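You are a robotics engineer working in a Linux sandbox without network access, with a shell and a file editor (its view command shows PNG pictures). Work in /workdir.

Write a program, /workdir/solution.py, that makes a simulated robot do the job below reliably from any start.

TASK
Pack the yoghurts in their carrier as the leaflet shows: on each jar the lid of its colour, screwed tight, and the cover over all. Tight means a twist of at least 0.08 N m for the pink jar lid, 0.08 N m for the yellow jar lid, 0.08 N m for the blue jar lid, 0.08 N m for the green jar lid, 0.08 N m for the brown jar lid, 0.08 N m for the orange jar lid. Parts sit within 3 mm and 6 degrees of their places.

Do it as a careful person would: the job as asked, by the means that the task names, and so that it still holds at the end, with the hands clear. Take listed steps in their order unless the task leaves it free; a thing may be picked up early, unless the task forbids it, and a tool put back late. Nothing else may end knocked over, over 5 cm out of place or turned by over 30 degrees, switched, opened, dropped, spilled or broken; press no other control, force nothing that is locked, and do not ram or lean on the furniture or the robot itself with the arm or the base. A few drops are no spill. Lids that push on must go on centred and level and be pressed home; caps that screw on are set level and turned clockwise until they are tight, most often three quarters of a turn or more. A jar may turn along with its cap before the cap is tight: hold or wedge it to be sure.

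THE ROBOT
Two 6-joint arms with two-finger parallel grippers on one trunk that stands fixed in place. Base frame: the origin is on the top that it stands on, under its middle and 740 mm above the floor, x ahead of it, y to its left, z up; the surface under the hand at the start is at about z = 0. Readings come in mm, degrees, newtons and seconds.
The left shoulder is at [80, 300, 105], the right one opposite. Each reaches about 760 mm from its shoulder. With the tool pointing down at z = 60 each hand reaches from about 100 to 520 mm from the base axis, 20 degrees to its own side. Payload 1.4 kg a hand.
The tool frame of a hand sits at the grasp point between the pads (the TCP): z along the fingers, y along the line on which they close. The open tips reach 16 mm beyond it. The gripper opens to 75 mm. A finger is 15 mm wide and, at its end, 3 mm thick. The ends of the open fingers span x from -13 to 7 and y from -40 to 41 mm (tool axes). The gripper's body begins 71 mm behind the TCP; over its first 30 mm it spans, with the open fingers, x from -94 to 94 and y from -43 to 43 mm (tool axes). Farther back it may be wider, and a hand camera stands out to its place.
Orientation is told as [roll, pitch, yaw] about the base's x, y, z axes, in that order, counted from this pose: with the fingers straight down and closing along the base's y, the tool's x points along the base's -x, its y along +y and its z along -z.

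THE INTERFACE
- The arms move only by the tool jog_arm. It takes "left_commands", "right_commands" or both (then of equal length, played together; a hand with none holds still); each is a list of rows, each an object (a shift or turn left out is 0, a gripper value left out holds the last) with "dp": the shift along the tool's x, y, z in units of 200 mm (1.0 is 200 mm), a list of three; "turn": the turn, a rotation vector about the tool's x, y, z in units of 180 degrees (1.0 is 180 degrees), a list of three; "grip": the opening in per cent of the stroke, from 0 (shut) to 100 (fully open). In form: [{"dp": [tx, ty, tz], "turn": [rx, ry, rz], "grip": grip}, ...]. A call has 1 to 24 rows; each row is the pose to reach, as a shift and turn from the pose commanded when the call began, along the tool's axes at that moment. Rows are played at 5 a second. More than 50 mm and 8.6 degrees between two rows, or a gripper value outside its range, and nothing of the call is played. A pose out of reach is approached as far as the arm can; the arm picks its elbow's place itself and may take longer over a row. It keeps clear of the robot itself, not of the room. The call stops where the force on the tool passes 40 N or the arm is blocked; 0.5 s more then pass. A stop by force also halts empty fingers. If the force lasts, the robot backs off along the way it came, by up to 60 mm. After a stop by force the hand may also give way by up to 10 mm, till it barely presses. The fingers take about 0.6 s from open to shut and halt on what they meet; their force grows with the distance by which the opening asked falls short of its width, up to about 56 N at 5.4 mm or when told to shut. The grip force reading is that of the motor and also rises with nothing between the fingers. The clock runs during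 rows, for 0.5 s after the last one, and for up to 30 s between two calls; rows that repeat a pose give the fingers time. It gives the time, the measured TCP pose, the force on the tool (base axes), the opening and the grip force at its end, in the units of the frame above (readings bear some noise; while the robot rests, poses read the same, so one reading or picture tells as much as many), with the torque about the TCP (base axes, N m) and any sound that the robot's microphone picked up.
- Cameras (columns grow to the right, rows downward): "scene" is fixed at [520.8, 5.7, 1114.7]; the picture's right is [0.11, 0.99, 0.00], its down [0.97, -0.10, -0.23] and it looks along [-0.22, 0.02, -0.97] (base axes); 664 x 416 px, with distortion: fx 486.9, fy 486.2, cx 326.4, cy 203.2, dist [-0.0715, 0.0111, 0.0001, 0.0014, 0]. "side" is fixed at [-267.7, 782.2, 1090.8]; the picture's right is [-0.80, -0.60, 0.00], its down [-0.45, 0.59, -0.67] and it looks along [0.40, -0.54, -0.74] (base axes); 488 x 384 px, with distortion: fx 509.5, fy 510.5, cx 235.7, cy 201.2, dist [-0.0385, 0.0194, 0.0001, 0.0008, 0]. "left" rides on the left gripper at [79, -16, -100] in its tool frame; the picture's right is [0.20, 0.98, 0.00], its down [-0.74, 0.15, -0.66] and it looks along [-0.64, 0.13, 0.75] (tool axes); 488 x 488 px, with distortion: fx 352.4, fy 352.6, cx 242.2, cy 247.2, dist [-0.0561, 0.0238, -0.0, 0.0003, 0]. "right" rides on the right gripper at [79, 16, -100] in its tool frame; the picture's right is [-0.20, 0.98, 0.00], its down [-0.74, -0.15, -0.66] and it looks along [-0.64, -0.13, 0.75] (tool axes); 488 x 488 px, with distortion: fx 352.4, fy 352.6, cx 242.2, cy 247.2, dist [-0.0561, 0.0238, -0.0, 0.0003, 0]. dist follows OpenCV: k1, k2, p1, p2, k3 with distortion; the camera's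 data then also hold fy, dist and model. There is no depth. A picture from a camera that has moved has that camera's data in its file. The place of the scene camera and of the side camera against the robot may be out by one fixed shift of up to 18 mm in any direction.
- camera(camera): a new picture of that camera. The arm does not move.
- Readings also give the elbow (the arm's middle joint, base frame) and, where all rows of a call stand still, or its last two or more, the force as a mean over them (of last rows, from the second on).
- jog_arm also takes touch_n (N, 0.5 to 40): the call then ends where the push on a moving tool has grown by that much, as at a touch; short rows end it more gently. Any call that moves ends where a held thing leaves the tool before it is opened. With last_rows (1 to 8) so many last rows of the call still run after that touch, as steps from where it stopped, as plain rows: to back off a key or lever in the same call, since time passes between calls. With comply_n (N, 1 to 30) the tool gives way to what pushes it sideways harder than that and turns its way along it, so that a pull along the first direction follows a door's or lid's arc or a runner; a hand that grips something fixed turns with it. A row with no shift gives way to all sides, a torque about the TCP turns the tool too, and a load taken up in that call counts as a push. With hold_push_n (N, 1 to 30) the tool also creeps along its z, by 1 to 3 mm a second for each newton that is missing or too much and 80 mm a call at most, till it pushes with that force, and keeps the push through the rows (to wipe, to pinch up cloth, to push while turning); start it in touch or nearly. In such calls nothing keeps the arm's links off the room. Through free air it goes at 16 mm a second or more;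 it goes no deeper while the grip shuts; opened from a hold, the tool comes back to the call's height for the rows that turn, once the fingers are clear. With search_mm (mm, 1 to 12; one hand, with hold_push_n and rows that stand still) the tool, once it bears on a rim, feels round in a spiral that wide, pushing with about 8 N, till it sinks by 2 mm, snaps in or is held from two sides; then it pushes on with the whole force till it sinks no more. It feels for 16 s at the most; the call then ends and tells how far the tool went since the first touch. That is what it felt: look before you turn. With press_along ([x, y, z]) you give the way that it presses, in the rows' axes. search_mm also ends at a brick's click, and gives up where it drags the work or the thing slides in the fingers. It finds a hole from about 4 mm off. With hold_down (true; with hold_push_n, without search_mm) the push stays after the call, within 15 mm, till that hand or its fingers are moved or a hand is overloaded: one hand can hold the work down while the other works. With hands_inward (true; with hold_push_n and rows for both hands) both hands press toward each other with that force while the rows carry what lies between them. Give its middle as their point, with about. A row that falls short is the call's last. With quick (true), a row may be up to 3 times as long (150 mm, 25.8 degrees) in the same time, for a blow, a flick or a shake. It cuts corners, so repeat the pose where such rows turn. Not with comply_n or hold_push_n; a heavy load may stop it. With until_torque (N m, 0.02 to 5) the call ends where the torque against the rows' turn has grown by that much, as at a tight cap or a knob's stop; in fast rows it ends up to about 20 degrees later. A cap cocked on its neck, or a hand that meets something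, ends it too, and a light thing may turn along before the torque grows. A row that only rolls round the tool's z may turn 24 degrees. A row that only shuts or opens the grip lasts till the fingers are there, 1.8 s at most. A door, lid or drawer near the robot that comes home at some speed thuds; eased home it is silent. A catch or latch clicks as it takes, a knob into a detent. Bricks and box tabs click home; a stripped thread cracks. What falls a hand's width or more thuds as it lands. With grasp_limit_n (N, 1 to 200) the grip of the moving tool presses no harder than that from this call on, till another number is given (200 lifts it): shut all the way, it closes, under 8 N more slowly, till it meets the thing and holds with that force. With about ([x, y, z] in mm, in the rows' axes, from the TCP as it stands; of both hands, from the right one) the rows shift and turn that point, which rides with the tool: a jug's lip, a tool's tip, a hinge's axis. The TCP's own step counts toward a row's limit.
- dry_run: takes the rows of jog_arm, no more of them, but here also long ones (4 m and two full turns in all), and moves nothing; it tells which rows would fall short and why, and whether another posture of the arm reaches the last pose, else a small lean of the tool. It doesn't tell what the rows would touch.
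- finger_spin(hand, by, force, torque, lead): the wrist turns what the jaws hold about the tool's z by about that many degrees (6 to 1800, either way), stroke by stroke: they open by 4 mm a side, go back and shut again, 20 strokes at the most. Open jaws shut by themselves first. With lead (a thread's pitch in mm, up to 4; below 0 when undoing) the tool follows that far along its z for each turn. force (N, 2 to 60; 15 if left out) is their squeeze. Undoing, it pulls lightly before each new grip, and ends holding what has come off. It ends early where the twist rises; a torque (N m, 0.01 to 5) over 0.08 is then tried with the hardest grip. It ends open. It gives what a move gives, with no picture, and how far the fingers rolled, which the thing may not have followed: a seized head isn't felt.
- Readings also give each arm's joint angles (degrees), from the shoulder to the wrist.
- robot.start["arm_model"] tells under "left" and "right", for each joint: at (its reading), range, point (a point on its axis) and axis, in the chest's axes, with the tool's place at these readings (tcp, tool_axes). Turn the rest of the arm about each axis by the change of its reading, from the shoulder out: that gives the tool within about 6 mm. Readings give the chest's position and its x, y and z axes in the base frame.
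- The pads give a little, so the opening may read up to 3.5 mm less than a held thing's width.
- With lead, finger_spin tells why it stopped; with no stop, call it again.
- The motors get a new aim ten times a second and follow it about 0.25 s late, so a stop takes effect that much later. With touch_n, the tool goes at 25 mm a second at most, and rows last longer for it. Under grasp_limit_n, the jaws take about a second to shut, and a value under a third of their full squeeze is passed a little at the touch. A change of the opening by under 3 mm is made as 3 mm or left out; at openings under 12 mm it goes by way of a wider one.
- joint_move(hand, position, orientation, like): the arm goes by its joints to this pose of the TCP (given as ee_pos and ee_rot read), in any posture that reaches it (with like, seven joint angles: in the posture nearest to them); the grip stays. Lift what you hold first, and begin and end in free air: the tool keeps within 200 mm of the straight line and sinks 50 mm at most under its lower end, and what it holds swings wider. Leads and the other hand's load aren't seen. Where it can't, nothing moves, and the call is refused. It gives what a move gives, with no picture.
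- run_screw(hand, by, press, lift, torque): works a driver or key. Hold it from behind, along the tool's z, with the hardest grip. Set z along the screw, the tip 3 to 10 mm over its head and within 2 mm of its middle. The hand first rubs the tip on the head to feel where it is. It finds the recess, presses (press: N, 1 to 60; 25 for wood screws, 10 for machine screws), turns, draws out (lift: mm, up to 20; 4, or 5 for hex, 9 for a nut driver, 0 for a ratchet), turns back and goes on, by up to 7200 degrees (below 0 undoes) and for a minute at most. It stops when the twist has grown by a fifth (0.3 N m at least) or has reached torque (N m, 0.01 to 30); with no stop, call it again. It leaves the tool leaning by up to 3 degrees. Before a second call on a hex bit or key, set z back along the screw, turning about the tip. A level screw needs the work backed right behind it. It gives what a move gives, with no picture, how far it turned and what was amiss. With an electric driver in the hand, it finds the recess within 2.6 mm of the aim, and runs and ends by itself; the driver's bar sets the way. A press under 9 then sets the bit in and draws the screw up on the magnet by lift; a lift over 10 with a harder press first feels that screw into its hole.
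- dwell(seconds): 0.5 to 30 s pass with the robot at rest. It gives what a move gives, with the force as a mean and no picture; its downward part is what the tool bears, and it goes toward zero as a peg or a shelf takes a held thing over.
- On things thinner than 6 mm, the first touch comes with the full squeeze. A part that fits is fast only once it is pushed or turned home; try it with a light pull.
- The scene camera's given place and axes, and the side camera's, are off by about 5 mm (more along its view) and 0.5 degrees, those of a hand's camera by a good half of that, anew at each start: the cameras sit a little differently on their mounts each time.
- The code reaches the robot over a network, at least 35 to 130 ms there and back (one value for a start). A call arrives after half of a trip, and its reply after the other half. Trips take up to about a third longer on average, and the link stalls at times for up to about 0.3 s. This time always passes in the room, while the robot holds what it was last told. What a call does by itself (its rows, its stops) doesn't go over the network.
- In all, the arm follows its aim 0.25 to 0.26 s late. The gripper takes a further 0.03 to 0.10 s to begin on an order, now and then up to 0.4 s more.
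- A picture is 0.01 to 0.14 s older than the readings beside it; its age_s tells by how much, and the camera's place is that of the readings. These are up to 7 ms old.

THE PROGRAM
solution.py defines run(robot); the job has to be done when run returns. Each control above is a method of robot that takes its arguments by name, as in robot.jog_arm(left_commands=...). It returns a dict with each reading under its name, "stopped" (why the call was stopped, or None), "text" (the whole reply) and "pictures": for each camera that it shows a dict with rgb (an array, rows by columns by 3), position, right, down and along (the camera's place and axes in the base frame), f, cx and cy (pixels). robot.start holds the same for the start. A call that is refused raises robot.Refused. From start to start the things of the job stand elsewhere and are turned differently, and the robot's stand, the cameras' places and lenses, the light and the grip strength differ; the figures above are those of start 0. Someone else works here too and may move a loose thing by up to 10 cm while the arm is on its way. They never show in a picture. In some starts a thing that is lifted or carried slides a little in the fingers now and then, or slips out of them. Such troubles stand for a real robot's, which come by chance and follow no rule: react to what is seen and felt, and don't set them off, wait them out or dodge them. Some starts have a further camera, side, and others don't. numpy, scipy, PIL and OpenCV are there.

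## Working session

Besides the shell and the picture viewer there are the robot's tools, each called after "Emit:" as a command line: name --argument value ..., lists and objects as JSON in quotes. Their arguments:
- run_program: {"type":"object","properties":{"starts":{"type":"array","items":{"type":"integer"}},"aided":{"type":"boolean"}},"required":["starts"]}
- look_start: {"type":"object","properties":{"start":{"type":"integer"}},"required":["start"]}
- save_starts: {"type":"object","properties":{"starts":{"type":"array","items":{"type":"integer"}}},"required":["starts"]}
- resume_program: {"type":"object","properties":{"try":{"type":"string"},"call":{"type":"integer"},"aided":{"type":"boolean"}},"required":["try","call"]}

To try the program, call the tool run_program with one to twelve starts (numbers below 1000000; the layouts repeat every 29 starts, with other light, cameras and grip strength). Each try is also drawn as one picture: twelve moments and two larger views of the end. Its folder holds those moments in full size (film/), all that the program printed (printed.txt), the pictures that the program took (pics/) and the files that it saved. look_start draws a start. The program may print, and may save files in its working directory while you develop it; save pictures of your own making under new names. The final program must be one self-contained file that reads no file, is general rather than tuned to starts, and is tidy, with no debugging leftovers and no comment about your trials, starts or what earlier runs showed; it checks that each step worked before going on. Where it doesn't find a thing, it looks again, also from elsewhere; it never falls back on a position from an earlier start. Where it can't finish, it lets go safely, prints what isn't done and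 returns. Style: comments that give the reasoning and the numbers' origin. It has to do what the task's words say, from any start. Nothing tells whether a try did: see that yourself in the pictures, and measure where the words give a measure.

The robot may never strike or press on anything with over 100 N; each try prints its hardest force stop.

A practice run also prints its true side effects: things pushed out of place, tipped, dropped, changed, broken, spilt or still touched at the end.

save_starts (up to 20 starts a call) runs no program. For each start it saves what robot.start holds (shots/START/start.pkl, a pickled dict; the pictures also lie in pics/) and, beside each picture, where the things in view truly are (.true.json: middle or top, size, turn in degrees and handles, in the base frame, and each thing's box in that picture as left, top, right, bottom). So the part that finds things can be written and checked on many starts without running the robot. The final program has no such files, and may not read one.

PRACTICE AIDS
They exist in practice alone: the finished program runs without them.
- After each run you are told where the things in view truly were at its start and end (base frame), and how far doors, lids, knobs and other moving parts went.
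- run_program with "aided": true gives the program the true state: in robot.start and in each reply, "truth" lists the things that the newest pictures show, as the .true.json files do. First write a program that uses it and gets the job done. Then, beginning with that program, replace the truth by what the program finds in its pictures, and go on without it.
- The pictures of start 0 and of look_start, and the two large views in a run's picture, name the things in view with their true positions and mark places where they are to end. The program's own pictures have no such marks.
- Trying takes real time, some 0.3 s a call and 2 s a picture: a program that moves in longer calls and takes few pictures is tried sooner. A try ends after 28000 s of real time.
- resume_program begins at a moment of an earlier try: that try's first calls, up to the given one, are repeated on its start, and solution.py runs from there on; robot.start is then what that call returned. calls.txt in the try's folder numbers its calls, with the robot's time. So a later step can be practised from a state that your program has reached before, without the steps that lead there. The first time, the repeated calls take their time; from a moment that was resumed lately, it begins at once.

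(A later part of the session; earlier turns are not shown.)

```bash
cd /workdir && cat src/55_table.py src/60_plan.py
```

```text
# ---------------------------------------------------------------- seeing the board, the leaflets, the wall and the cover

class Mosaic:
    """A level grid over the table, on which all views are laid over each other."""

    def __init__(self, z, cell):
        self.corner, self.cell = np.array([60., -600.]), cell
        x, y = np.meshgrid(np.arange(60, 720, cell), np.arange(-600, 600, cell), indexing='ij')
        self.points = np.stack([x, y, np.full_like(x, z)], -1)

    def layers(self, views, image):
        """For each view its image on the grid, NaN where it shows nothing."""
        layers = []
        for view in views:
            pixels = view.project(self.points)
            shows = (sample(view.free, pixels) > .9) & (norm(self.points - view.at[:3, 3]) < 560)
            layers.append(np.where(shows, sample(image(view), pixels), np.nan))
        return np.array(layers, np.float32)

    def read(self, values, points):
        return sample(values, (points[..., 1::-1] - self.corner[::-1]) / self.cell)


def quantile(layers, share):
    """The quantile of the layers that show each cell."""
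    count = np.isfinite(layers).sum(0)
    return np.take_along_axis(np.sort(layers, 0), (np.maximum(count - 1, 0) * share + .5).astype(int)[None], 0)[0]


def see_board(views):
    """Cork and table have one colour, but the board's rim is a line on which all views agree."""
    mosaic = Mosaic(2 * BOARD_HALF[2], 2.5)
    layers = mosaic.layers(views, lambda view: view.lightness)
    wood = (quantile(mosaic.layers(views, lambda view: view.blueness), .5) < -.2).astype(np.uint8)
    wood = cv2.erode(wood, np.ones((5, 5)))     # the leaflets' feet are such lines too, but white on one side
    slopes = [wood * np.nan_to_num(np.minimum(abs(quantile(np.gradient(layers, axis=k), .5)), .15)) for k in (1, 2)]
    offsets, fits = np.arange(-130, 131.), []
    for yaw in np.arange(-10, 10.1, .5):
        frame, score, middle = shift(370, 0, BOARD_HALF[2]) @ turn(2, yaw), 0, np.zeros(3)
        for k in 0, 1:
            points = np.zeros((2, len(offsets), 100, 3))
            points[..., k] = (offsets + [[-BOARD_HALF[k]], [BOARD_HALF[k]]])[..., None]
            points[..., 1 - k] = np.linspace(-.9, .9, 100) * BOARD_HALF[1 - k]
            lines = np.sqrt(mosaic.read(slopes[k], carry(frame, points)).mean(2)).sum(0)        # both rims must show
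            score, middle[k] = score + lines.max(), offsets[lines.argmax()]
        fits.append((score, frame @ shift(*middle)))
    return max(fits, key=lambda fit: fit[0])[1]


def see_fixtures(views, board):
    """The feet of the two leaflets and of the wall: lines beyond the board at which the wood ends."""
    mosaic = Mosaic(0, 2.5)
    blueness = np.clip(quantile(mosaic.layers(views, lambda view: view.blueness), .3), -.35, -.1)

    def foot(start, outward, half, most_yaw):
        gone, yaw = combinations(np.arange(0, 170, 2), np.arange(-most_yaw, most_yaw + .1))
        frames = pose(rot(2, yaw), start + gone[:, None] * outward)
        line = np.outer(np.linspace(-half, half, 60), np.cross(UP, outward))
        steps = sum(np.sign(d) * mosaic.read(blueness, carry(frames, line + d * outward)) for d in (-15, -4, 4, 15))
        return frames[np.argmax(np.nan_to_num(steps).mean(1))]

    x, y = board[:2, 3]
    ahead, right = np.array([1., 0, 0]), np.array([0., -1, 0])
    return ([foot(np.array([x + BOARD_HALF[0], y + side, 0]), ahead, 190, 6) for side in (-220, 220)],
            foot(np.array([x, y - BOARD_HALF[1], 0]), right, 200, 3))


def box_silhouette(box, at, view, spacing):
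    """Points on the edges of a box that bound it in the view, their directions, and the way to its middle."""
    camera, parts = carry(inv(at @ box.at), view.at[None, :3, 3])[0], []
    for axis, first, second in itertools.product(range(3), (-1, 1), (-1, 1)):
        i, j = (axis + 1) % 3, (axis + 2) % 3
        if (first * camera[i] > box.half[i]) != (second * camera[j] > box.half[j]):
            points = np.zeros((max(int(2 * box.half[axis] / spacing), 2), 3))
            points[:, axis] = np.linspace(3 - box.half[axis], box.half[axis] - 3, len(points))
            points[:, i], points[:, j] = first * box.half[i], second * box.half[j]
            parts.append((carry(box.at, points), np.tile(np.eye(3)[axis], (len(points), 1)), -unit(points)))
    return map(np.concatenate, zip(*parts))


def cover_outline(at, view):
    """The cover is a clear blue box with a white bar on top."""
    creamy = view.cached('creamy', lambda: view.lightness - 2 * view.blueness)
    return [Edges(*box_silhouette(COVER_BODY, at, view, 7), view.blueness, .03),
            Edges(*box_silhouette(COVER_BAR, at, view, 4), creamy, .06, .7)]


def level_prior(degrees):
    return lambda poses: np.degrees(poses[:, :2, 2]) / degrees


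def fit_cover(guess, views, reaches=(10, 7, 4, 2.5, 1.5), prisms=()):
    """The share of the cover's outline that is there, and its pose."""
    at, support = snap(guess, views, cover_outline, reaches, level_prior(1.5), prisms)
    on_steps, seen = support.sum(0)
    return on_steps / (seen + 15), at


def see_cover(views, room, carrier):
    """At the level of its top the cover is bluish in every view, and what lies round it is not."""
    mosaic = Mosaic(78, 5.)
    blue = (np.clip(quantile(mosaic.layers(views, lambda view: view.blueness), .25), -.3, 0) + .15) / .15
    blue[Prism(carrier, CARRIER_HALF + (0, 0, 60)).distance(mosaic.points) < 0] = -.5
    below = mosaic.points.reshape(-1, 3) * (1, 1, 0)
    blue[Prism(room.board, BOARD_HALF + (40, 30, 20)).distance(below).reshape(blue.shape) > 0] = 0      # floor, wall
    blue = np.nan_to_num(blue)
    grid = np.stack(np.meshgrid(*[np.arange(-34, 35) * mosaic.cell] * 2, indexing='ij'), -1)
    guesses = []
    for yaw in range(-180, 0, 4):
        outside = (abs(grid @ rot(2, yaw)[:2, :2]) - COVER_HALF[:2]).max(-1)
        match = cv2.filter2D(blue, -1, np.select([outside < -25, outside < 0, outside < 20], [.4, 1, -1.], 0),
                             borderType=cv2.BORDER_CONSTANT)
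        guesses.append((match.max(), yaw, below[match.argmax()]))
    fits, tried = [], []
    for _, yaw, middle in sorted(guesses, key=lambda guess: -guess[0]):
        if len(tried) < 8 and all(abs(wrap(yaw - other, 180)) > 10 for other in tried):
            tried.append(yaw)
            guess = shift(*middle[:2], 2 * BOARD_HALF[2] + COVER_HALF[2]) @ turn(2, yaw)
            shown = [sample(view.free, view.project(carry(guess, TOP_RIM[0]))).mean() * sharpness(view, middle)
                     for view in views]
            fits.append(fit_cover(guess, [views[k] for k in np.argsort(shown)[-5:]], (16, 10, 7, 4, 2.5, 1.5)))
    return max(fits, key=lambda fit: fit[0])


# ---------------------------------------------------------------- choosing grasps and regrasps

STANDOFF = 55.                                  # a hand comes and goes along its fingers, from and to this far back
LID_TIGHT, LID_LOOSE = 32.5, 37.                # the height of a lid's middle over its jar's, as measured
JAR_SEAT = POCKET_FLOOR + JAR_HALF[2]
REGRASP = 2.                                    # what setting a thing down and taking it anew costs


def by_the_tips(pitch, depth):
    """Tool poses, pitched about the closing line, that have the origin between the pads and the tips' lowest
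    corner so far below it."""
    angle = np.radians(pitch)
    return turn(1, pitch) @ pose(DOWN) @ shift(-1.5, 0, (depth - 5.5 * abs(np.sin(angle))) / np.cos(angle) - 16)


class Grasps:
    """The ways to hold a kind of thing: tool poses in its frame, each of which may be turned by its period."""

    def __init__(self, poses, costs, opening, force):
        self.poses, self.costs, self.opening, self.force = poses, costs, opening, force


def jar_grasps():
    """By two flat sides, at any pitch. High up the fingers clear the carrier; near the middle the weight twists
    least. The camera should see the band from the side."""
    pitch, height = combinations(np.arange(-135, 136, 15), (16, 4))
    poses = shift(z=height) @ turn(1, pitch) @ pose(DOWN)
    sideways = abs(unit(carry(poses, np.array([[79., 0, -100]]))[:, 0] - BAND_Z * UP)[:, 0])
    costs = 1.5 * crowding(sideways, .55) + np.sin(np.radians(pitch)) ** 2 * (.6 + height / 50)
    return Grasps(poses, costs, 68., 30.)


def lid_grasps():
    pitch = np.arange(-60, 41, 10)
    return Grasps(by_the_tips(pitch, 5.5), (pitch / 45) ** 2, 66., 15.)


def cover_grasps():
    """Across the bar or along it, pitched no more than leaves the camera and the fingers over the cover's top."""
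    pitch, yaw = combinations(np.arange(-42, 31, 6), (0, 90))
    return Grasps(COVER_BAR.at @ turn(2, yaw) @ by_the_tips(pitch, 7.5), (pitch / 45) ** 2 + yaw / 200, 75., 30.)


GRASPS = {'jar': jar_grasps(), 'lid': lid_grasps(), 'cover': cover_grasps()}


def seat_of(thing):
    """Where a thing belongs, in the carrier's frame."""
    if thing.kind == 'cover':
        return shift(z=LEDGE + COVER_HALF[2])
    return shift(*POCKETS[thing.colour], JAR_SEAT + (LID_TIGHT if thing.kind == 'lid' else 0))


def variants(thing, places, grasps):
    """Tool poses by place, grasp and turn of the thing."""
    turns = turn(2, np.arange(0, 360, PERIODS[thing.kind]))
    return places[:, None, None] @ (turns @ grasps[:, None])


# How high over its seat each kind is lined up: a centimetre over the carrier, the jar's mouth or the lids.
HOVER = {'jar': 41., 'lid': 22., 'cover': 66.}
BACKING_OUT = (0, 0), (0, 25), (0, STANDOFF)


def way_costs(room, arm, thing, tools, stations, opening):
    """How awkward each tool pose is, with the stations (so far up, so far back) on the way to it; inf if it won't do."""
    flat = tools.reshape(-1, 4, 4)
    costs, alive = np.zeros(len(flat)), np.flatnonzero(flat[:, 2, 2] < -.45)
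    for up, back in stations:
        q = arm.solve(shift(z=up) @ flat[alive] @ shift(z=-back))
        gap = room.clearance(arm, q, opening, ignore=[thing], grasping=True)
        costs[alive] = np.maximum(costs[alive], 3 * crowding(gap, 14) + 1.5 * crowding(arm.slack(q), 9))
        alive = alive[gap > 1.5]
    result = np.full(len(flat), np.inf)
    result[alive] = costs[alive]
    return result.reshape(tools.shape[:-2])


def stroke_steps(costs):
    """For each turn of a lid's grasp, by how many further steps it can be turned clockwise."""
    ahead = np.array([np.roll(costs, k, -1) < 2 for k in range(1, 13)])
    return np.cumprod(ahead, 0).sum(0)


def seat_costs(room, arm, thing, seat, grasps):
    """Costs by grasp and turn of packing a thing. A lid must be turned by a sixth at least before it is let go."""
    tools = variants(thing, seat[None], grasps)[0]
    hover = HOVER[thing.kind]
    costs = way_costs(room, arm, thing, tools, (*BACKING_OUT, (hover / 2, 0), (hover + 4, 0)),
                      62. if thing.kind == 'jar' else GRASPS[thing.kind].opening)
    if thing.kind == 'lid':
        steps = stroke_steps(way_costs(room, arm, thing, tools, BACKING_OUT, GRASPS['lid'].opening))
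        costs += np.where(steps >= 4, 2 * crowding(steps, 10), np.inf)
    return costs


def free_places(room, thing):
    """Poses in which the thing could rest on the board or the table, at a number of well spread spots."""
    spots = np.array(combinations(np.arange(115., 520, 25), np.arange(-380., 381, 25), [0.])).T
    spots[:, 2], to_rim = room.floor_under(spots)
    others = room.fixtures() + [prism for arm in room.arms for prism in arm.pedestal()]
    others += [prism for other in room.things if other is not thing and other.at is not None for prism in other.prisms()]
    radius = {'jar': 46, 'lid': 26, 'cover': 75}[thing.kind]
    space = np.min([prism.distance(spots + 8 * UP) for prism in others], 0) - radius
    good = (space > 15) & (to_rim > radius) & ((spots[:, 2] > 0) | (thing.kind != 'cover'))
    spots, worth, chosen = spots[good], np.minimum(space[good], 70), []
    while len(chosen) < 22 and worth.max(initial=0) > 0:
        chosen.append(spots[np.argmax(worth)])
        worth[norm(spots - chosen[-1]) < 55] = 0
    if thing.kind == 'jar':
        rests = np.r_[shift(z=JAR_HALF[2]) @ turn(2, np.arange(0, 90, 18)),
                      shift(z=JAR_HALF[0]) @ turn(2, np.arange(0, 360, 24)) @ turn(1, 90)]
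    else:
        rests = shift(z=[LID_HALF]) if thing.kind == 'lid' else shift(z=COVER_HALF[2]) @ turn(2, np.arange(0, 180, 15))
    places = (pose(p=np.reshape(chosen, (-1, 1, 3))) @ rests).reshape(-1, 4, 4)
    return places[gaps(place_balls(places, BALLS[thing.kind]), others).min(1, initial=AMPLE) > 12]


class Plan:
    """The cheapest way for a thing to its seat, by up to two stops on the table. A jar that lies or leans has to be
    stood up in steps, and what one arm can take only the other may be able to pack.

    Without a seat, the thing only has to get away from a place. After a setback, chance shuffles the costs."""

    def __init__(self, room, thing, seat, setbacks=0, away_from=None):
        self.room, self.thing, self.seat, self.away_from = room, thing, seat, away_from
        self.grasps = GRASPS[thing.kind]
        self.random, self.doubt = np.random.default_rng(setbacks), min(.6 * setbacks, 3)
        self.places = self.values = self.by_stop = None
        self.direct = np.full((len(room.arms), len(self.grasps.poses)), np.inf)
        if seat is not None:
            self.direct = np.array([seat_costs(room, arm, thing, seat, self.grasps.poses).min(-1) for arm in room.arms])

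    def costs(self, arm, places, grasps):
        return way_costs(self.room, arm, self.thing, variants(self.thing, places, grasps), BACKING_OUT,
                         self.grasps.opening)

    def shuffled(self, costs):
        return costs + self.doubt * self.random.random(costs.shape)

    def weigh_stops(self):
        """What remains to be paid after each possible stop, and for each arm and grasp by way of the best one."""
        if self.places is None:
            self.places = free_places(self.room, self.thing)
            costs = np.array([self.costs(arm, self.places, self.grasps.poses).min(-1) for arm in self.room.arms])
            onward = self.direct
            for _ in range(2):
                self.values = (costs + (onward + self.grasps.costs)[:, None]).min((0, 2)) + REGRASP
                if self.seat is None:
                    self.values = np.where(norm(self.places[:, :3, 3] - self.away_from) > 170, 0, np.inf)
                self.by_stop = (costs + self.values[:, None]).min(1, initial=np.inf)
                onward = np.minimum(self.direct, self.by_stop)

    def pick(self):
        """The arm and its grasp, or None."""
        here = np.array([self.costs(arm, self.thing.at[None], self.grasps.poses)[0] for arm in self.room.arms])
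        here = here + self.grasps.costs[:, None]
        total = here + self.direct[..., None]
        if total.min() > here.min() + REGRASP + .5:
            self.weigh_stops()
            total = here + np.minimum(self.direct, self.by_stop)[..., None]
        if np.isinf(total.min()):
            return None
        k, grasp, turned = np.unravel_index(np.argmin(self.shuffled(total)), total.shape)
        return self.room.arms[k], variants(self.thing, pose()[None], self.grasps.poses)[0, grasp, turned]

    def place(self, arm, may_pack=True):
        """Whether the held thing goes to its seat, and the pose that it is to get; None if there is no place."""
        grasp, options = inv(arm.grip)[None], []
        if may_pack and self.seat is not None:
            costs = self.shuffled(seat_costs(self.room, arm, self.thing, self.seat, grasp)[0])
            options.append((costs.min(), True, self.seat @ turn(2, PERIODS[self.thing.kind] * np.argmin(costs))))
        if not options or options[0][0] > REGRASP + .5 + self.doubt:
            self.weigh_stops()
            # A stop that leads nowhere still beats keeping the thing in the hand.
            costs = self.shuffled(self.costs(arm, self.places, grasp)[:, 0] + np.minimum(self.values, 50)[:, None])
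            if costs.size:
                stop, turned = np.unravel_index(np.argmin(costs), costs.shape)
                options.append((costs.min(), False, self.places[stop] @ turn(2, PERIODS[self.thing.kind] * turned)))
        cost, packs, at = min(options, key=lambda option: option[0], default=(np.inf, False, None))
        return (packs, at) if np.isfinite(cost) else None
```

```bash
cd /workdir && cat src/70_look.py src/75_track.py
```

```text
# ---------------------------------------------------------------- moving about and looking

class Observer:
    """Moves the arms through free air and keeps the room up to date with what their cameras see."""

    def __init__(self, robot):
        self.link, self.room = Link(robot), Room()
        self.arms = self.room.arms = [Arm(self.link, 'left'), Arm(self.link, 'right')]
        self.carrier, self.cover = Thing('carrier'), Thing('cover')
        self.jars = {colour: Thing('jar', colour) for colour in POCKETS}
        self.lids = {colour: Thing('lid', colour) for colour in POCKETS}
        self.room.things = [self.carrier, self.cover, *self.jars.values(), *self.lids.values()]
        self.lens = {}                          # for each arm a view that stands for any taken with open fingers
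        self.sightings = []

    def free_arms(self):
        return [arm for arm in self.arms if not arm.held]

    def shoot(self, arm):
        picture = self.link.call('camera', camera=arm.name)['pictures'][arm.name]
        blockers = [prism for other in self.arms for prism in (other.trunk(other.q) if other is arm else other.prisms(other.q))]
        view = View(arm, picture, blockers)
        self.notice(view)
        return view

    def travel(self, arm, q, opening=None):
        """Takes an arm to these joint angles, after the other one has made way."""
        for other in self.arms:
            if other is not arm:
                self.park(other)
        self.move(arm, q, opening)

    def move(self, arm, q, opening=None):
        if np.isnan(q).any():
            raise Trouble(f'a pose is out of the {arm.name} arm\'s reach')
        path = route(self.room, arm, arm.clamp(q), max(arm.width, opening or 0))
        if path is None:
            raise Trouble(f'the {arm.name} arm has no free way')
        arm.follow(path[1:], 30. if arm.held else 40., opening)
        arm.find_aim()

    def park(self, arm):
        if abs(arm.q - arm.q_idle).max() > 6:
            self.move(arm, PARKED)

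    def viewpoints(self, arm, targets, distances):
        """Joint angles from which the arm can safely look at one of the targets, with a cost for each."""
        q = arm.solve(np.concatenate([sweet_poses(arm, target, distances) for target in targets]))
        q = q[arm.slack(q) > 1]
        q = q[altitude(arm, q) > SAFE_HEIGHT]
        gap = self.room.clearance(arm, q, FULL_OPENING)
        return q[gap > 14], (crowding(gap, AMPLE) + .3 * crowding(arm.slack(q), 8))[gap > 14]

    def in_sight(self, arm, q, points, ignore=()):
        """For each row of joint angles and each point: whether it would show, and the way from it to the camera."""
        lens = self.lens[arm]
        tool, shoulder, elbow = skeleton(arm.base, q)[:3]
        camera = tool @ lens.eye
        roomy = lens.cached('roomy', lambda: cv2.erode(lens.free, np.ones((21, 21))))
        shows = sample(roomy, lens.pixels(carry(inv(camera), points))) > .5
        way = camera[:, None, :3, 3] - points
        row, point = np.nonzero(shows)
        steps = np.minimum([20, 40, 65, 95, 130, 170, 220, 280], norm(way[row, point])[:, None])
        probes = points[point, None] + unit(way[row, point])[:, None] * steps[..., None]
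        offset, upper = probes - shoulder[row, None], unit(elbow - shoulder)[row, None]
        along = np.clip((offset * upper).sum(-1, keepdims=True), 0, UPPER_ARM)
        balls = np.concatenate([probes, np.zeros(probes.shape[:-1] + (1,))], -1)
        clear = gaps(balls, self.room.obstacles(arm, ignore) + arm.pedestal()) > 6
        shows[row, point] = (clear & (norm(offset - along * upper) > 55)).all(1)
        return shows, way

    def look_from(self, arm, q, cost):
        """A view from the cheapest of these joint angles that the arm can get to."""
        for k in np.argsort(cost)[:4]:
            try:
                self.travel(arm, q[k], FULL_OPENING)
            except Trouble as trouble:
                print(trouble)
                continue
            return self.shoot(arm)
        return None

    def wake(self):
        """The hands start just over the things, so they first rise."""
        for arm in self.arms:
            self.lens[arm] = self.shoot(arm)
            arm.follow([arm.q + [0, -14, 0, 0, 0, 0]], opening=FULL_OPENING)
            arm.find_aim()

    def note_carrier(self, view, search=True):
        at = see_carrier(view, self.carrier.at, search=search) if view else None
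        if at is not None:
            self.sightings.append((view, inv(view.at) @ at))
            self.carrier.at = at
        return at is not None

    def recalibrate(self, views=()):
        self.carrier.at = calibrate(self.arms, self.sightings)
        for arm in self.arms:
            arm.landmark = self.carrier.at
        for view in (*self.lens.values(), *views):
            view.update()

    def find_carrier(self, arm):
        for x, y in (360, 30), (470, 60), (340, -130), (340, 190), (240, 20), (480, -150), (480, 220):
            q, cost = self.viewpoints(arm, [(x, y, 48)], (320, 380))
            slant = angle_between(arm.forward(q)[:, :3, 3] - (x, y, 48), UP)
            if self.note_carrier(self.look_from(arm, q, cost + (slant / 25) ** 2 + (norm(q - arm.q) / 150) ** 2)):
                return True
        return False

    def calibrate_on_carrier(self):
        """Views of the carrier with the wrist turned every way tell the joints' offsets from the camera's."""
        views = []
        for arm in self.arms:
            if self.carrier.at is None and not self.find_carrier(arm):
                continue
            for lean, roll, distance, slant in ((0, 0, 300, 36), (0, 85, 230, 24), (35, 30, 220, 45),
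                                                (0, 0, 220, 60), (-35, -30, 220, 45), (0, -85, 230, 24)):
                top = carry(self.carrier.at, CARRIER_TOP * UP[None])
                q, cost = self.viewpoints(arm, top, (200, 230, 260, 300, 360))
                way = (arm.forward(q) @ told_eye(arm.side))[:, :3, 3] - top
                cost += (((q[:, 4] - lean) / 14) ** 2 + ((q[:, 5] - roll) / 30) ** 2 +
                         ((norm(way) - distance) / 60) ** 2 + ((angle_between(way, UP) - slant) / 20) ** 2)
                views.append(self.look_from(arm, q, cost))
                if not self.note_carrier(views[-1]):
                    self.find_carrier(arm)
        if len(self.sightings) < 4:
            raise Trouble('the carrier was not found')
        views = [view for view in views if view]
        self.recalibrate(views)
        return views

    def sweep(self, cells, looks=1.6, earlier=()):
        """Takes a few views in which each of the cells shows about so many times, and yields them one by one."""
        def worth(arm, q):
            shows, way = self.in_sight(arm, q, cells)
            slant = np.interp(angle_between(way, UP), (10, 28, 48, 68), (.4, 1, 1, 0))      # bands show from the side
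            return shows * np.minimum(1, 340 / norm(way)) ** 2 * slant

        need = np.full(len(cells), looks)
        for view in earlier:
            need -= .5 * worth(view.arm, (view.q_read + view.arm.offsets)[None])[0]
        random, pool = np.random.default_rng(len(self.sightings) + int(self.link.readings['time'])), []
        for arm in self.free_arms():
            own = cells[norm((cells - arm.base)[:, :2]) < 620]
            if len(own):
                targets = own[random.permutation(len(own))[:40]]
                q, cost = self.viewpoints(arm, targets, (220, 290, 350, 410))
                picked = random.permutation(len(q))[:900]
                pool += zip([arm] * len(picked), q[picked], 1 / (1 + .3 * cost[picked]), worth(arm, q[picked]))
        chosen = []
        while pool and len(chosen) < 20:
            need = np.maximum(need, 0)
            gains = [share * (np.minimum(seen, need) * need).sum() for _, _, share, seen in pool]
            if max(gains) < min(2.5, .1 * len(cells)):
                break
            chosen.append(pool.pop(int(np.argmax(gains))))
            need -= chosen[-1][3]
        for arm in sorted(self.arms, key=lambda a: -abs(a.q - PARKED).max()):
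            todo = [q for owner, q, _, _ in chosen if owner is arm]
            while todo:
                q = todo.pop(int(np.argmin([norm(q - arm.q) for q in todo])))
                view = self.look_from(arm, q[None], [0])
                if view:
                    yield view

    def table_cells(self):
        x, y = combinations(np.arange(90, 601, 42.5), np.arange(-420, 461, 40))
        return np.c_[x, y, np.full(len(x), 25.)]


# ---------------------------------------------------------------- knowing where the things are

class Tracker(Observer):
    """Finds the things, and checks in every picture that they are still where they were."""

    def in_the_way(self, *but):
        """Prisms round the things that may hide something, a little lean so that they spare their own edges."""
        prisms = [prism for thing in self.room.things if thing.at is not None and thing not in but
                  for prism in thing.prisms(less=2.5)]
        return prisms + [prism for arm in self.arms if arm.held not in but for prism in arm.load_prisms(arm.q)]

    def survey(self):
        self.wake()
        views = self.calibrate_on_carrier()
        for view in self.sweep(self.table_cells(), earlier=list(views)):
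            views.append(view)
            self.note_carrier(view, search=False)
        self.recalibrate(views)
        self.sightings.clear()
        self.room.board = see_board(views)
        self.room.leaflets, self.room.wall = see_fixtures(views, self.room.board)
        self.find([thing for thing in self.room.things if thing.at is None], views)

    def resting(self, thing, at):
        """A prior for a thing that seems to stand flat, or None. Only on the board's rim is a slight tilt real."""
        floor, to_rim = (value[0] for value in self.room.floor_under(at[None, :3, 3]))
        height = floor + {'jar': JAR_HALF[2], 'lid': LID_HALF, 'cover': COVER_HALF[2]}[thing.kind]
        if tilt(at) > (14 if to_rim > 36 else 8) or at[2, 3] > height + 14:
            return None
        spread = 2.5 if to_rim > 6 else 12
        return lambda poses: np.c_[np.degrees(poses[:, :2, 2]), (poses[:, 2, 3] - height) / spread]

    def track(self, thing, views):
        """Updates a loose thing's pose, if the last of these views shows it about where it was."""
        prisms = self.in_the_way(thing)
        at, share = refit(thing, thing.at, views, self.resting(thing, thing.at), prisms)
        if share > .45:
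            thing.at, thing.doubted = thing.alike(at, thing.at), False
        return share > .45

    def packed(self):
        return [thing for thing in self.room.things if thing.seat is not None]

    def laden_outline(self, at, view):
        """What is packed hides some of the carrier's edges, but has edges of its own."""
        parts = [edges for thing in self.packed() for edges in moved_edges(outline_of(thing), at, thing.seat, view)]
        for edges in parts:
            edges.weight *= .5
        return carrier_outline(at, view) + parts

    def put_carrier(self, at):
        self.carrier.at = at
        for thing in self.packed():
            thing.at = at @ thing.seat

    def track_carrier(self, view):
        """Refines the carrier's pose from whatever shows of it, and tells whether nothing speaks against it.

        From one posture to the next an arm finds it within 1.5 mm and half a degree of the same place."""
        arm = view.arm
        self.put_carrier(arm.landmark)
        at, support = snap(arm.landmark, [view], self.laden_outline, (7, 5, 3, 2, 2),
                           staying_near(arm.landmark, 1.5, .5), self.in_the_way(self.carrier, self.cover))
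        on_steps, seen = support[0]
        if on_steps < .45 * (seen - 15):
            return False
        self.put_carrier(at)
        arm.landmark = arm.landmark @ twist(untwist(inv(arm.landmark) @ at) * on_steps / (on_steps + 100))
        return True

    def search_carrier(self, view):
        """Looks for the carrier anywhere in a view, and tells whether it is there."""
        at = see_carrier(view, view.arm.landmark, True, outline=self.laden_outline, prisms=lambda at: [
            prism for thing in self.packed() for prism in thing.prisms(at @ thing.seat, 2.5)])
        if at is None:
            return False
        moved = untwist(inv(view.arm.landmark) @ at)
        if norm(moved[:2]) > 3 or abs(moved[5]) > 1:
            for arm in self.arms:
                arm.landmark = arm.landmark @ shift(*moved[:2]) @ turn(2, moved[5])
        self.put_carrier(view.arm.landmark)
        self.carrier.doubted = False
        return True

    def track_held(self, view):
        """Updates the pose of the held lid or jar in the hand, where it may have slid or swung between the pads."""
        arm, thing = view.arm, view.arm.held
        across = np.round(arm.grip[1, :3]) if thing.kind == 'jar' else unit(arm.grip[1, :3] * (1, 1, 0))

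        def colour_at(grips):
            return LOOPS[thing.kind].overlap(loop_pose(thing, view.tool @ grips), view, thing.colour)

        def fit(grip, reaches):
            def between_pads(poses):
                now = inv(view.tool) @ poses
                return np.c_[now[:, 1, 3] / 1.5, np.degrees(now[:, 1, :3] - across) / 1.5,
                             (now[:, :3, 3] - grip[:3, 3]) / 5, np.degrees(now[:, :3, 2] - grip[:3, 2]) / 5]

            at, share = refit(thing, view.tool @ grip, [view], between_pads, reaches=reaches)
            shown, coloured = colour_at(inv(view.tool) @ at)
            return share * coloured / (shown + 30), inv(view.tool) @ at

        worth, grip = fit(arm.grip, (3, 2, 1.5, 1, 1))
        if worth < .7:
            x, z, pitch = combinations(*[np.arange(-20, 21, 4)] * 2, np.arange(-40, 41, 10))
            grips = shift(x, 0, z) @ pose(p=arm.grip[:3, 3]) @ turn(1, pitch) @ pose(arm.grip[:3, :3])
            shown, coloured = colour_at(grips)
            nearer = norm(arm.grip[:3, 3] - view.eye[:3, 3]) / norm(grips[:, :3, 3] - view.eye[:3, 3])
            gain = nearer ** 2 * (coloured - .5 * shown) - (x * x + z * z + pitch * pitch / 4) / 15
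            fits = [fit(grips[k], (4, 3, 2, 1, 1)) for k in np.argsort(-gain)[:6]]
            worth, grip = max([(worth + .03, grip)] + fits, key=lambda fit: fit[0])
        if worth > .4:
            arm.grip = thing.alike(grip, arm.grip)
        self.worth = worth
        return worth > .4

    def notice(self, view):
        """Doubts the things that should show plainly in this view and don't. Each is doubted a few times only."""
        for thing in self.room.things if self.room.board is not None else ():
            if thing.at is None or thing.seat is not None or thing.doubted or thing.doubts > 2:
                continue
            if norm(thing.at[:3, 3] - view.at[:3, 3]) > 400:
                continue
            prisms = self.in_the_way(thing)
            if thing.kind in LOOPS:
                at, loop = loop_pose(thing, thing.at), LOOPS[thing.kind]
                shown, coloured = loop.overlap(at, view, thing.colour)
                gone = shown > 450 and coloured < .2 * shown and not hidden(view, carry(at, loop.ring[::4]), prisms).any()
            else:
                outline = cover_outline if thing is self.cover else carrier_outline
                on_steps, seen = snap(thing.at, [view], outline, (5, 3, 1.5), level_prior(2), prisms)[1][0]
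                gone = seen > (50 if thing is self.cover else 120) and on_steps < .4 * seen
            if gone:
                thing.doubted, thing.doubts = True, thing.doubts + 1

    def look_closely(self, place, thing, unlike=(), arm=None):
        """A view of a thing at a place, from a side unlike the given camera positions, by this arm if it can."""
        large = thing.kind not in LOOPS
        points = place + np.r_[np.zeros((1, 3)), sunflower(12) * (110 if large else 42)]
        axis = UP if thing.at is None else thing.at[:3, 2]
        options = []
        for candidate in self.free_arms():
            q, cost = self.viewpoints(candidate, [place], (260, 310, 360) if large else (180, 215, 250, 300, 360))
            if len(q):
                shows, way = self.in_sight(candidate, q, points, [thing])
                cost += 10 * (1 - shows.mean(1)) + (norm(way[:, 0]) / (260 if large else 170)) ** 2
                cost += 4 * crowding(np.sin(np.radians(angle_between(way[:, 0], axis))), .7)
                cost += sum(3 * crowding(angle_between(way[:, 0], camera - place), 45) for camera in unlike)
                options.append((candidate, q, cost + (norm(q - candidate.q) / 200) ** 2 + 2 * (candidate is not arm)))
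        for option in sorted(options, key=lambda option: option[2].min()):
            view = self.look_from(*option)
            if view:
                return [view]
        return []

    def look_twice(self, place, thing, arm=None):
        views = self.look_closely(place, thing, arm=arm)
        return views + self.look_closely(place, thing, [view.at[:3, 3] for view in views], arm)

    def accept(self, thing, worth, at, views):
        if worth > .35:
            thing.at = at
            self.track(thing, views if thing is self.cover else best_views(views, at[:3, 3], thing.colour))
            thing.doubted = worth < .5
        return worth > .35

    def identify(self, things, views):
        """Finds these things in the views. Places that have a missing colour but no clear shape get a closer look."""
        if self.cover in things:
            self.accept(self.cover, *see_cover(views, self.room, self.carrier.at), views[-1:])
        unclear = []
        for colour in POCKETS:
            pair = self.lids[colour], self.jars[colour]

            def missing():
                return [thing for thing in pair if thing in things and thing.at is None]

            def known():
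                return [thing for thing in pair if thing.at is not None]

            for place in colour_places(views, colour, self.room, known) if missing() else ():
                worth, at, thing = max(((*find_pot(thing, place, views), thing) for thing in missing()),
                                       key=lambda fit: fit[0])
                if not self.accept(thing, worth, at, views):
                    unclear.append((place, pair))
                if not missing():
                    break
        for place, pair in unclear:
            missing = [thing for thing in pair if thing in things and thing.at is None]
            close = self.look_twice(place, missing[0]) if missing else []
            known = [thing for thing in pair if thing.at is not None]
            for place in colour_places(close, pair[0].colour, self.room, lambda: known):
                worth, at, thing = max(((*find_pot(thing, place, close), thing) for thing in missing),
                                       key=lambda fit: fit[0])
                if self.accept(thing, worth, at, close):
                    break

    def find(self, things, views=(), near=None):
        """Looks for things: in the given views, near a place, and then all over the table, twice."""
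        for thing in things:
            thing.at, thing.doubted = None, False
        cells = self.table_cells()
        areas = [cells, cells] if near is None else [cells[norm((cells - near)[:, :2]) < 150], cells, cells]
        views = list(views)
        while True:
            if views:
                self.identify([thing for thing in things if thing.at is None], views)
            if not areas or all(thing.at is not None for thing in things):
                return
            views = list(self.sweep(areas.pop(0), 2.))

    def find_carrier_again(self):
        tried = []
        for way in 0, 0, 100, 100, 100:
            place = self.carrier.at[:3, 3] + way * rot(2, 120 * len(tried))[:, 0]
            for view in self.look_closely(place, self.carrier, tried):
                if self.search_carrier(view):
                    return
                tried.append(view.at[:3, 3])
        raise Trouble('the carrier was not found again')

    def locate(self, thing, arm=None, unlike=()):
        """Makes sure of a loose thing's pose by looking at it anew, and gives the views that show it."""
        for _ in range(2):
            if thing.at is None:
                self.find([thing])
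            if thing.at is None:
                break
            before = thing.at
            views = self.look_closely(before[:3, 3], thing, unlike, arm)
            sure = views and not thing.doubted and (thing.kind != 'jar' or tilt(before) < 30)
            if sure and self.track(thing, views) and norm(untwist(inv(before) @ thing.at)) < 9:
                return views
            views += self.look_closely(before[:3, 3], thing, [view.at[:3, 3] for view in views], arm)
            if views:
                fit = fit_cover(before, views) if thing is self.cover else find_pot(thing, before[:3, 3], views)
                if self.accept(thing, *fit, views):
                    thing.doubted = False
                    return views
            self.find([thing], views, before[:3, 3])
        raise Trouble(f'the {thing.name} was not found')

    def review(self):
        """Looks after the things that are in doubt."""
        for thing in self.room.things:
            if thing.doubted and thing is self.carrier:
                self.find_carrier_again()
            elif thing.doubted and thing.at is not None:
                self.locate(thing)
```

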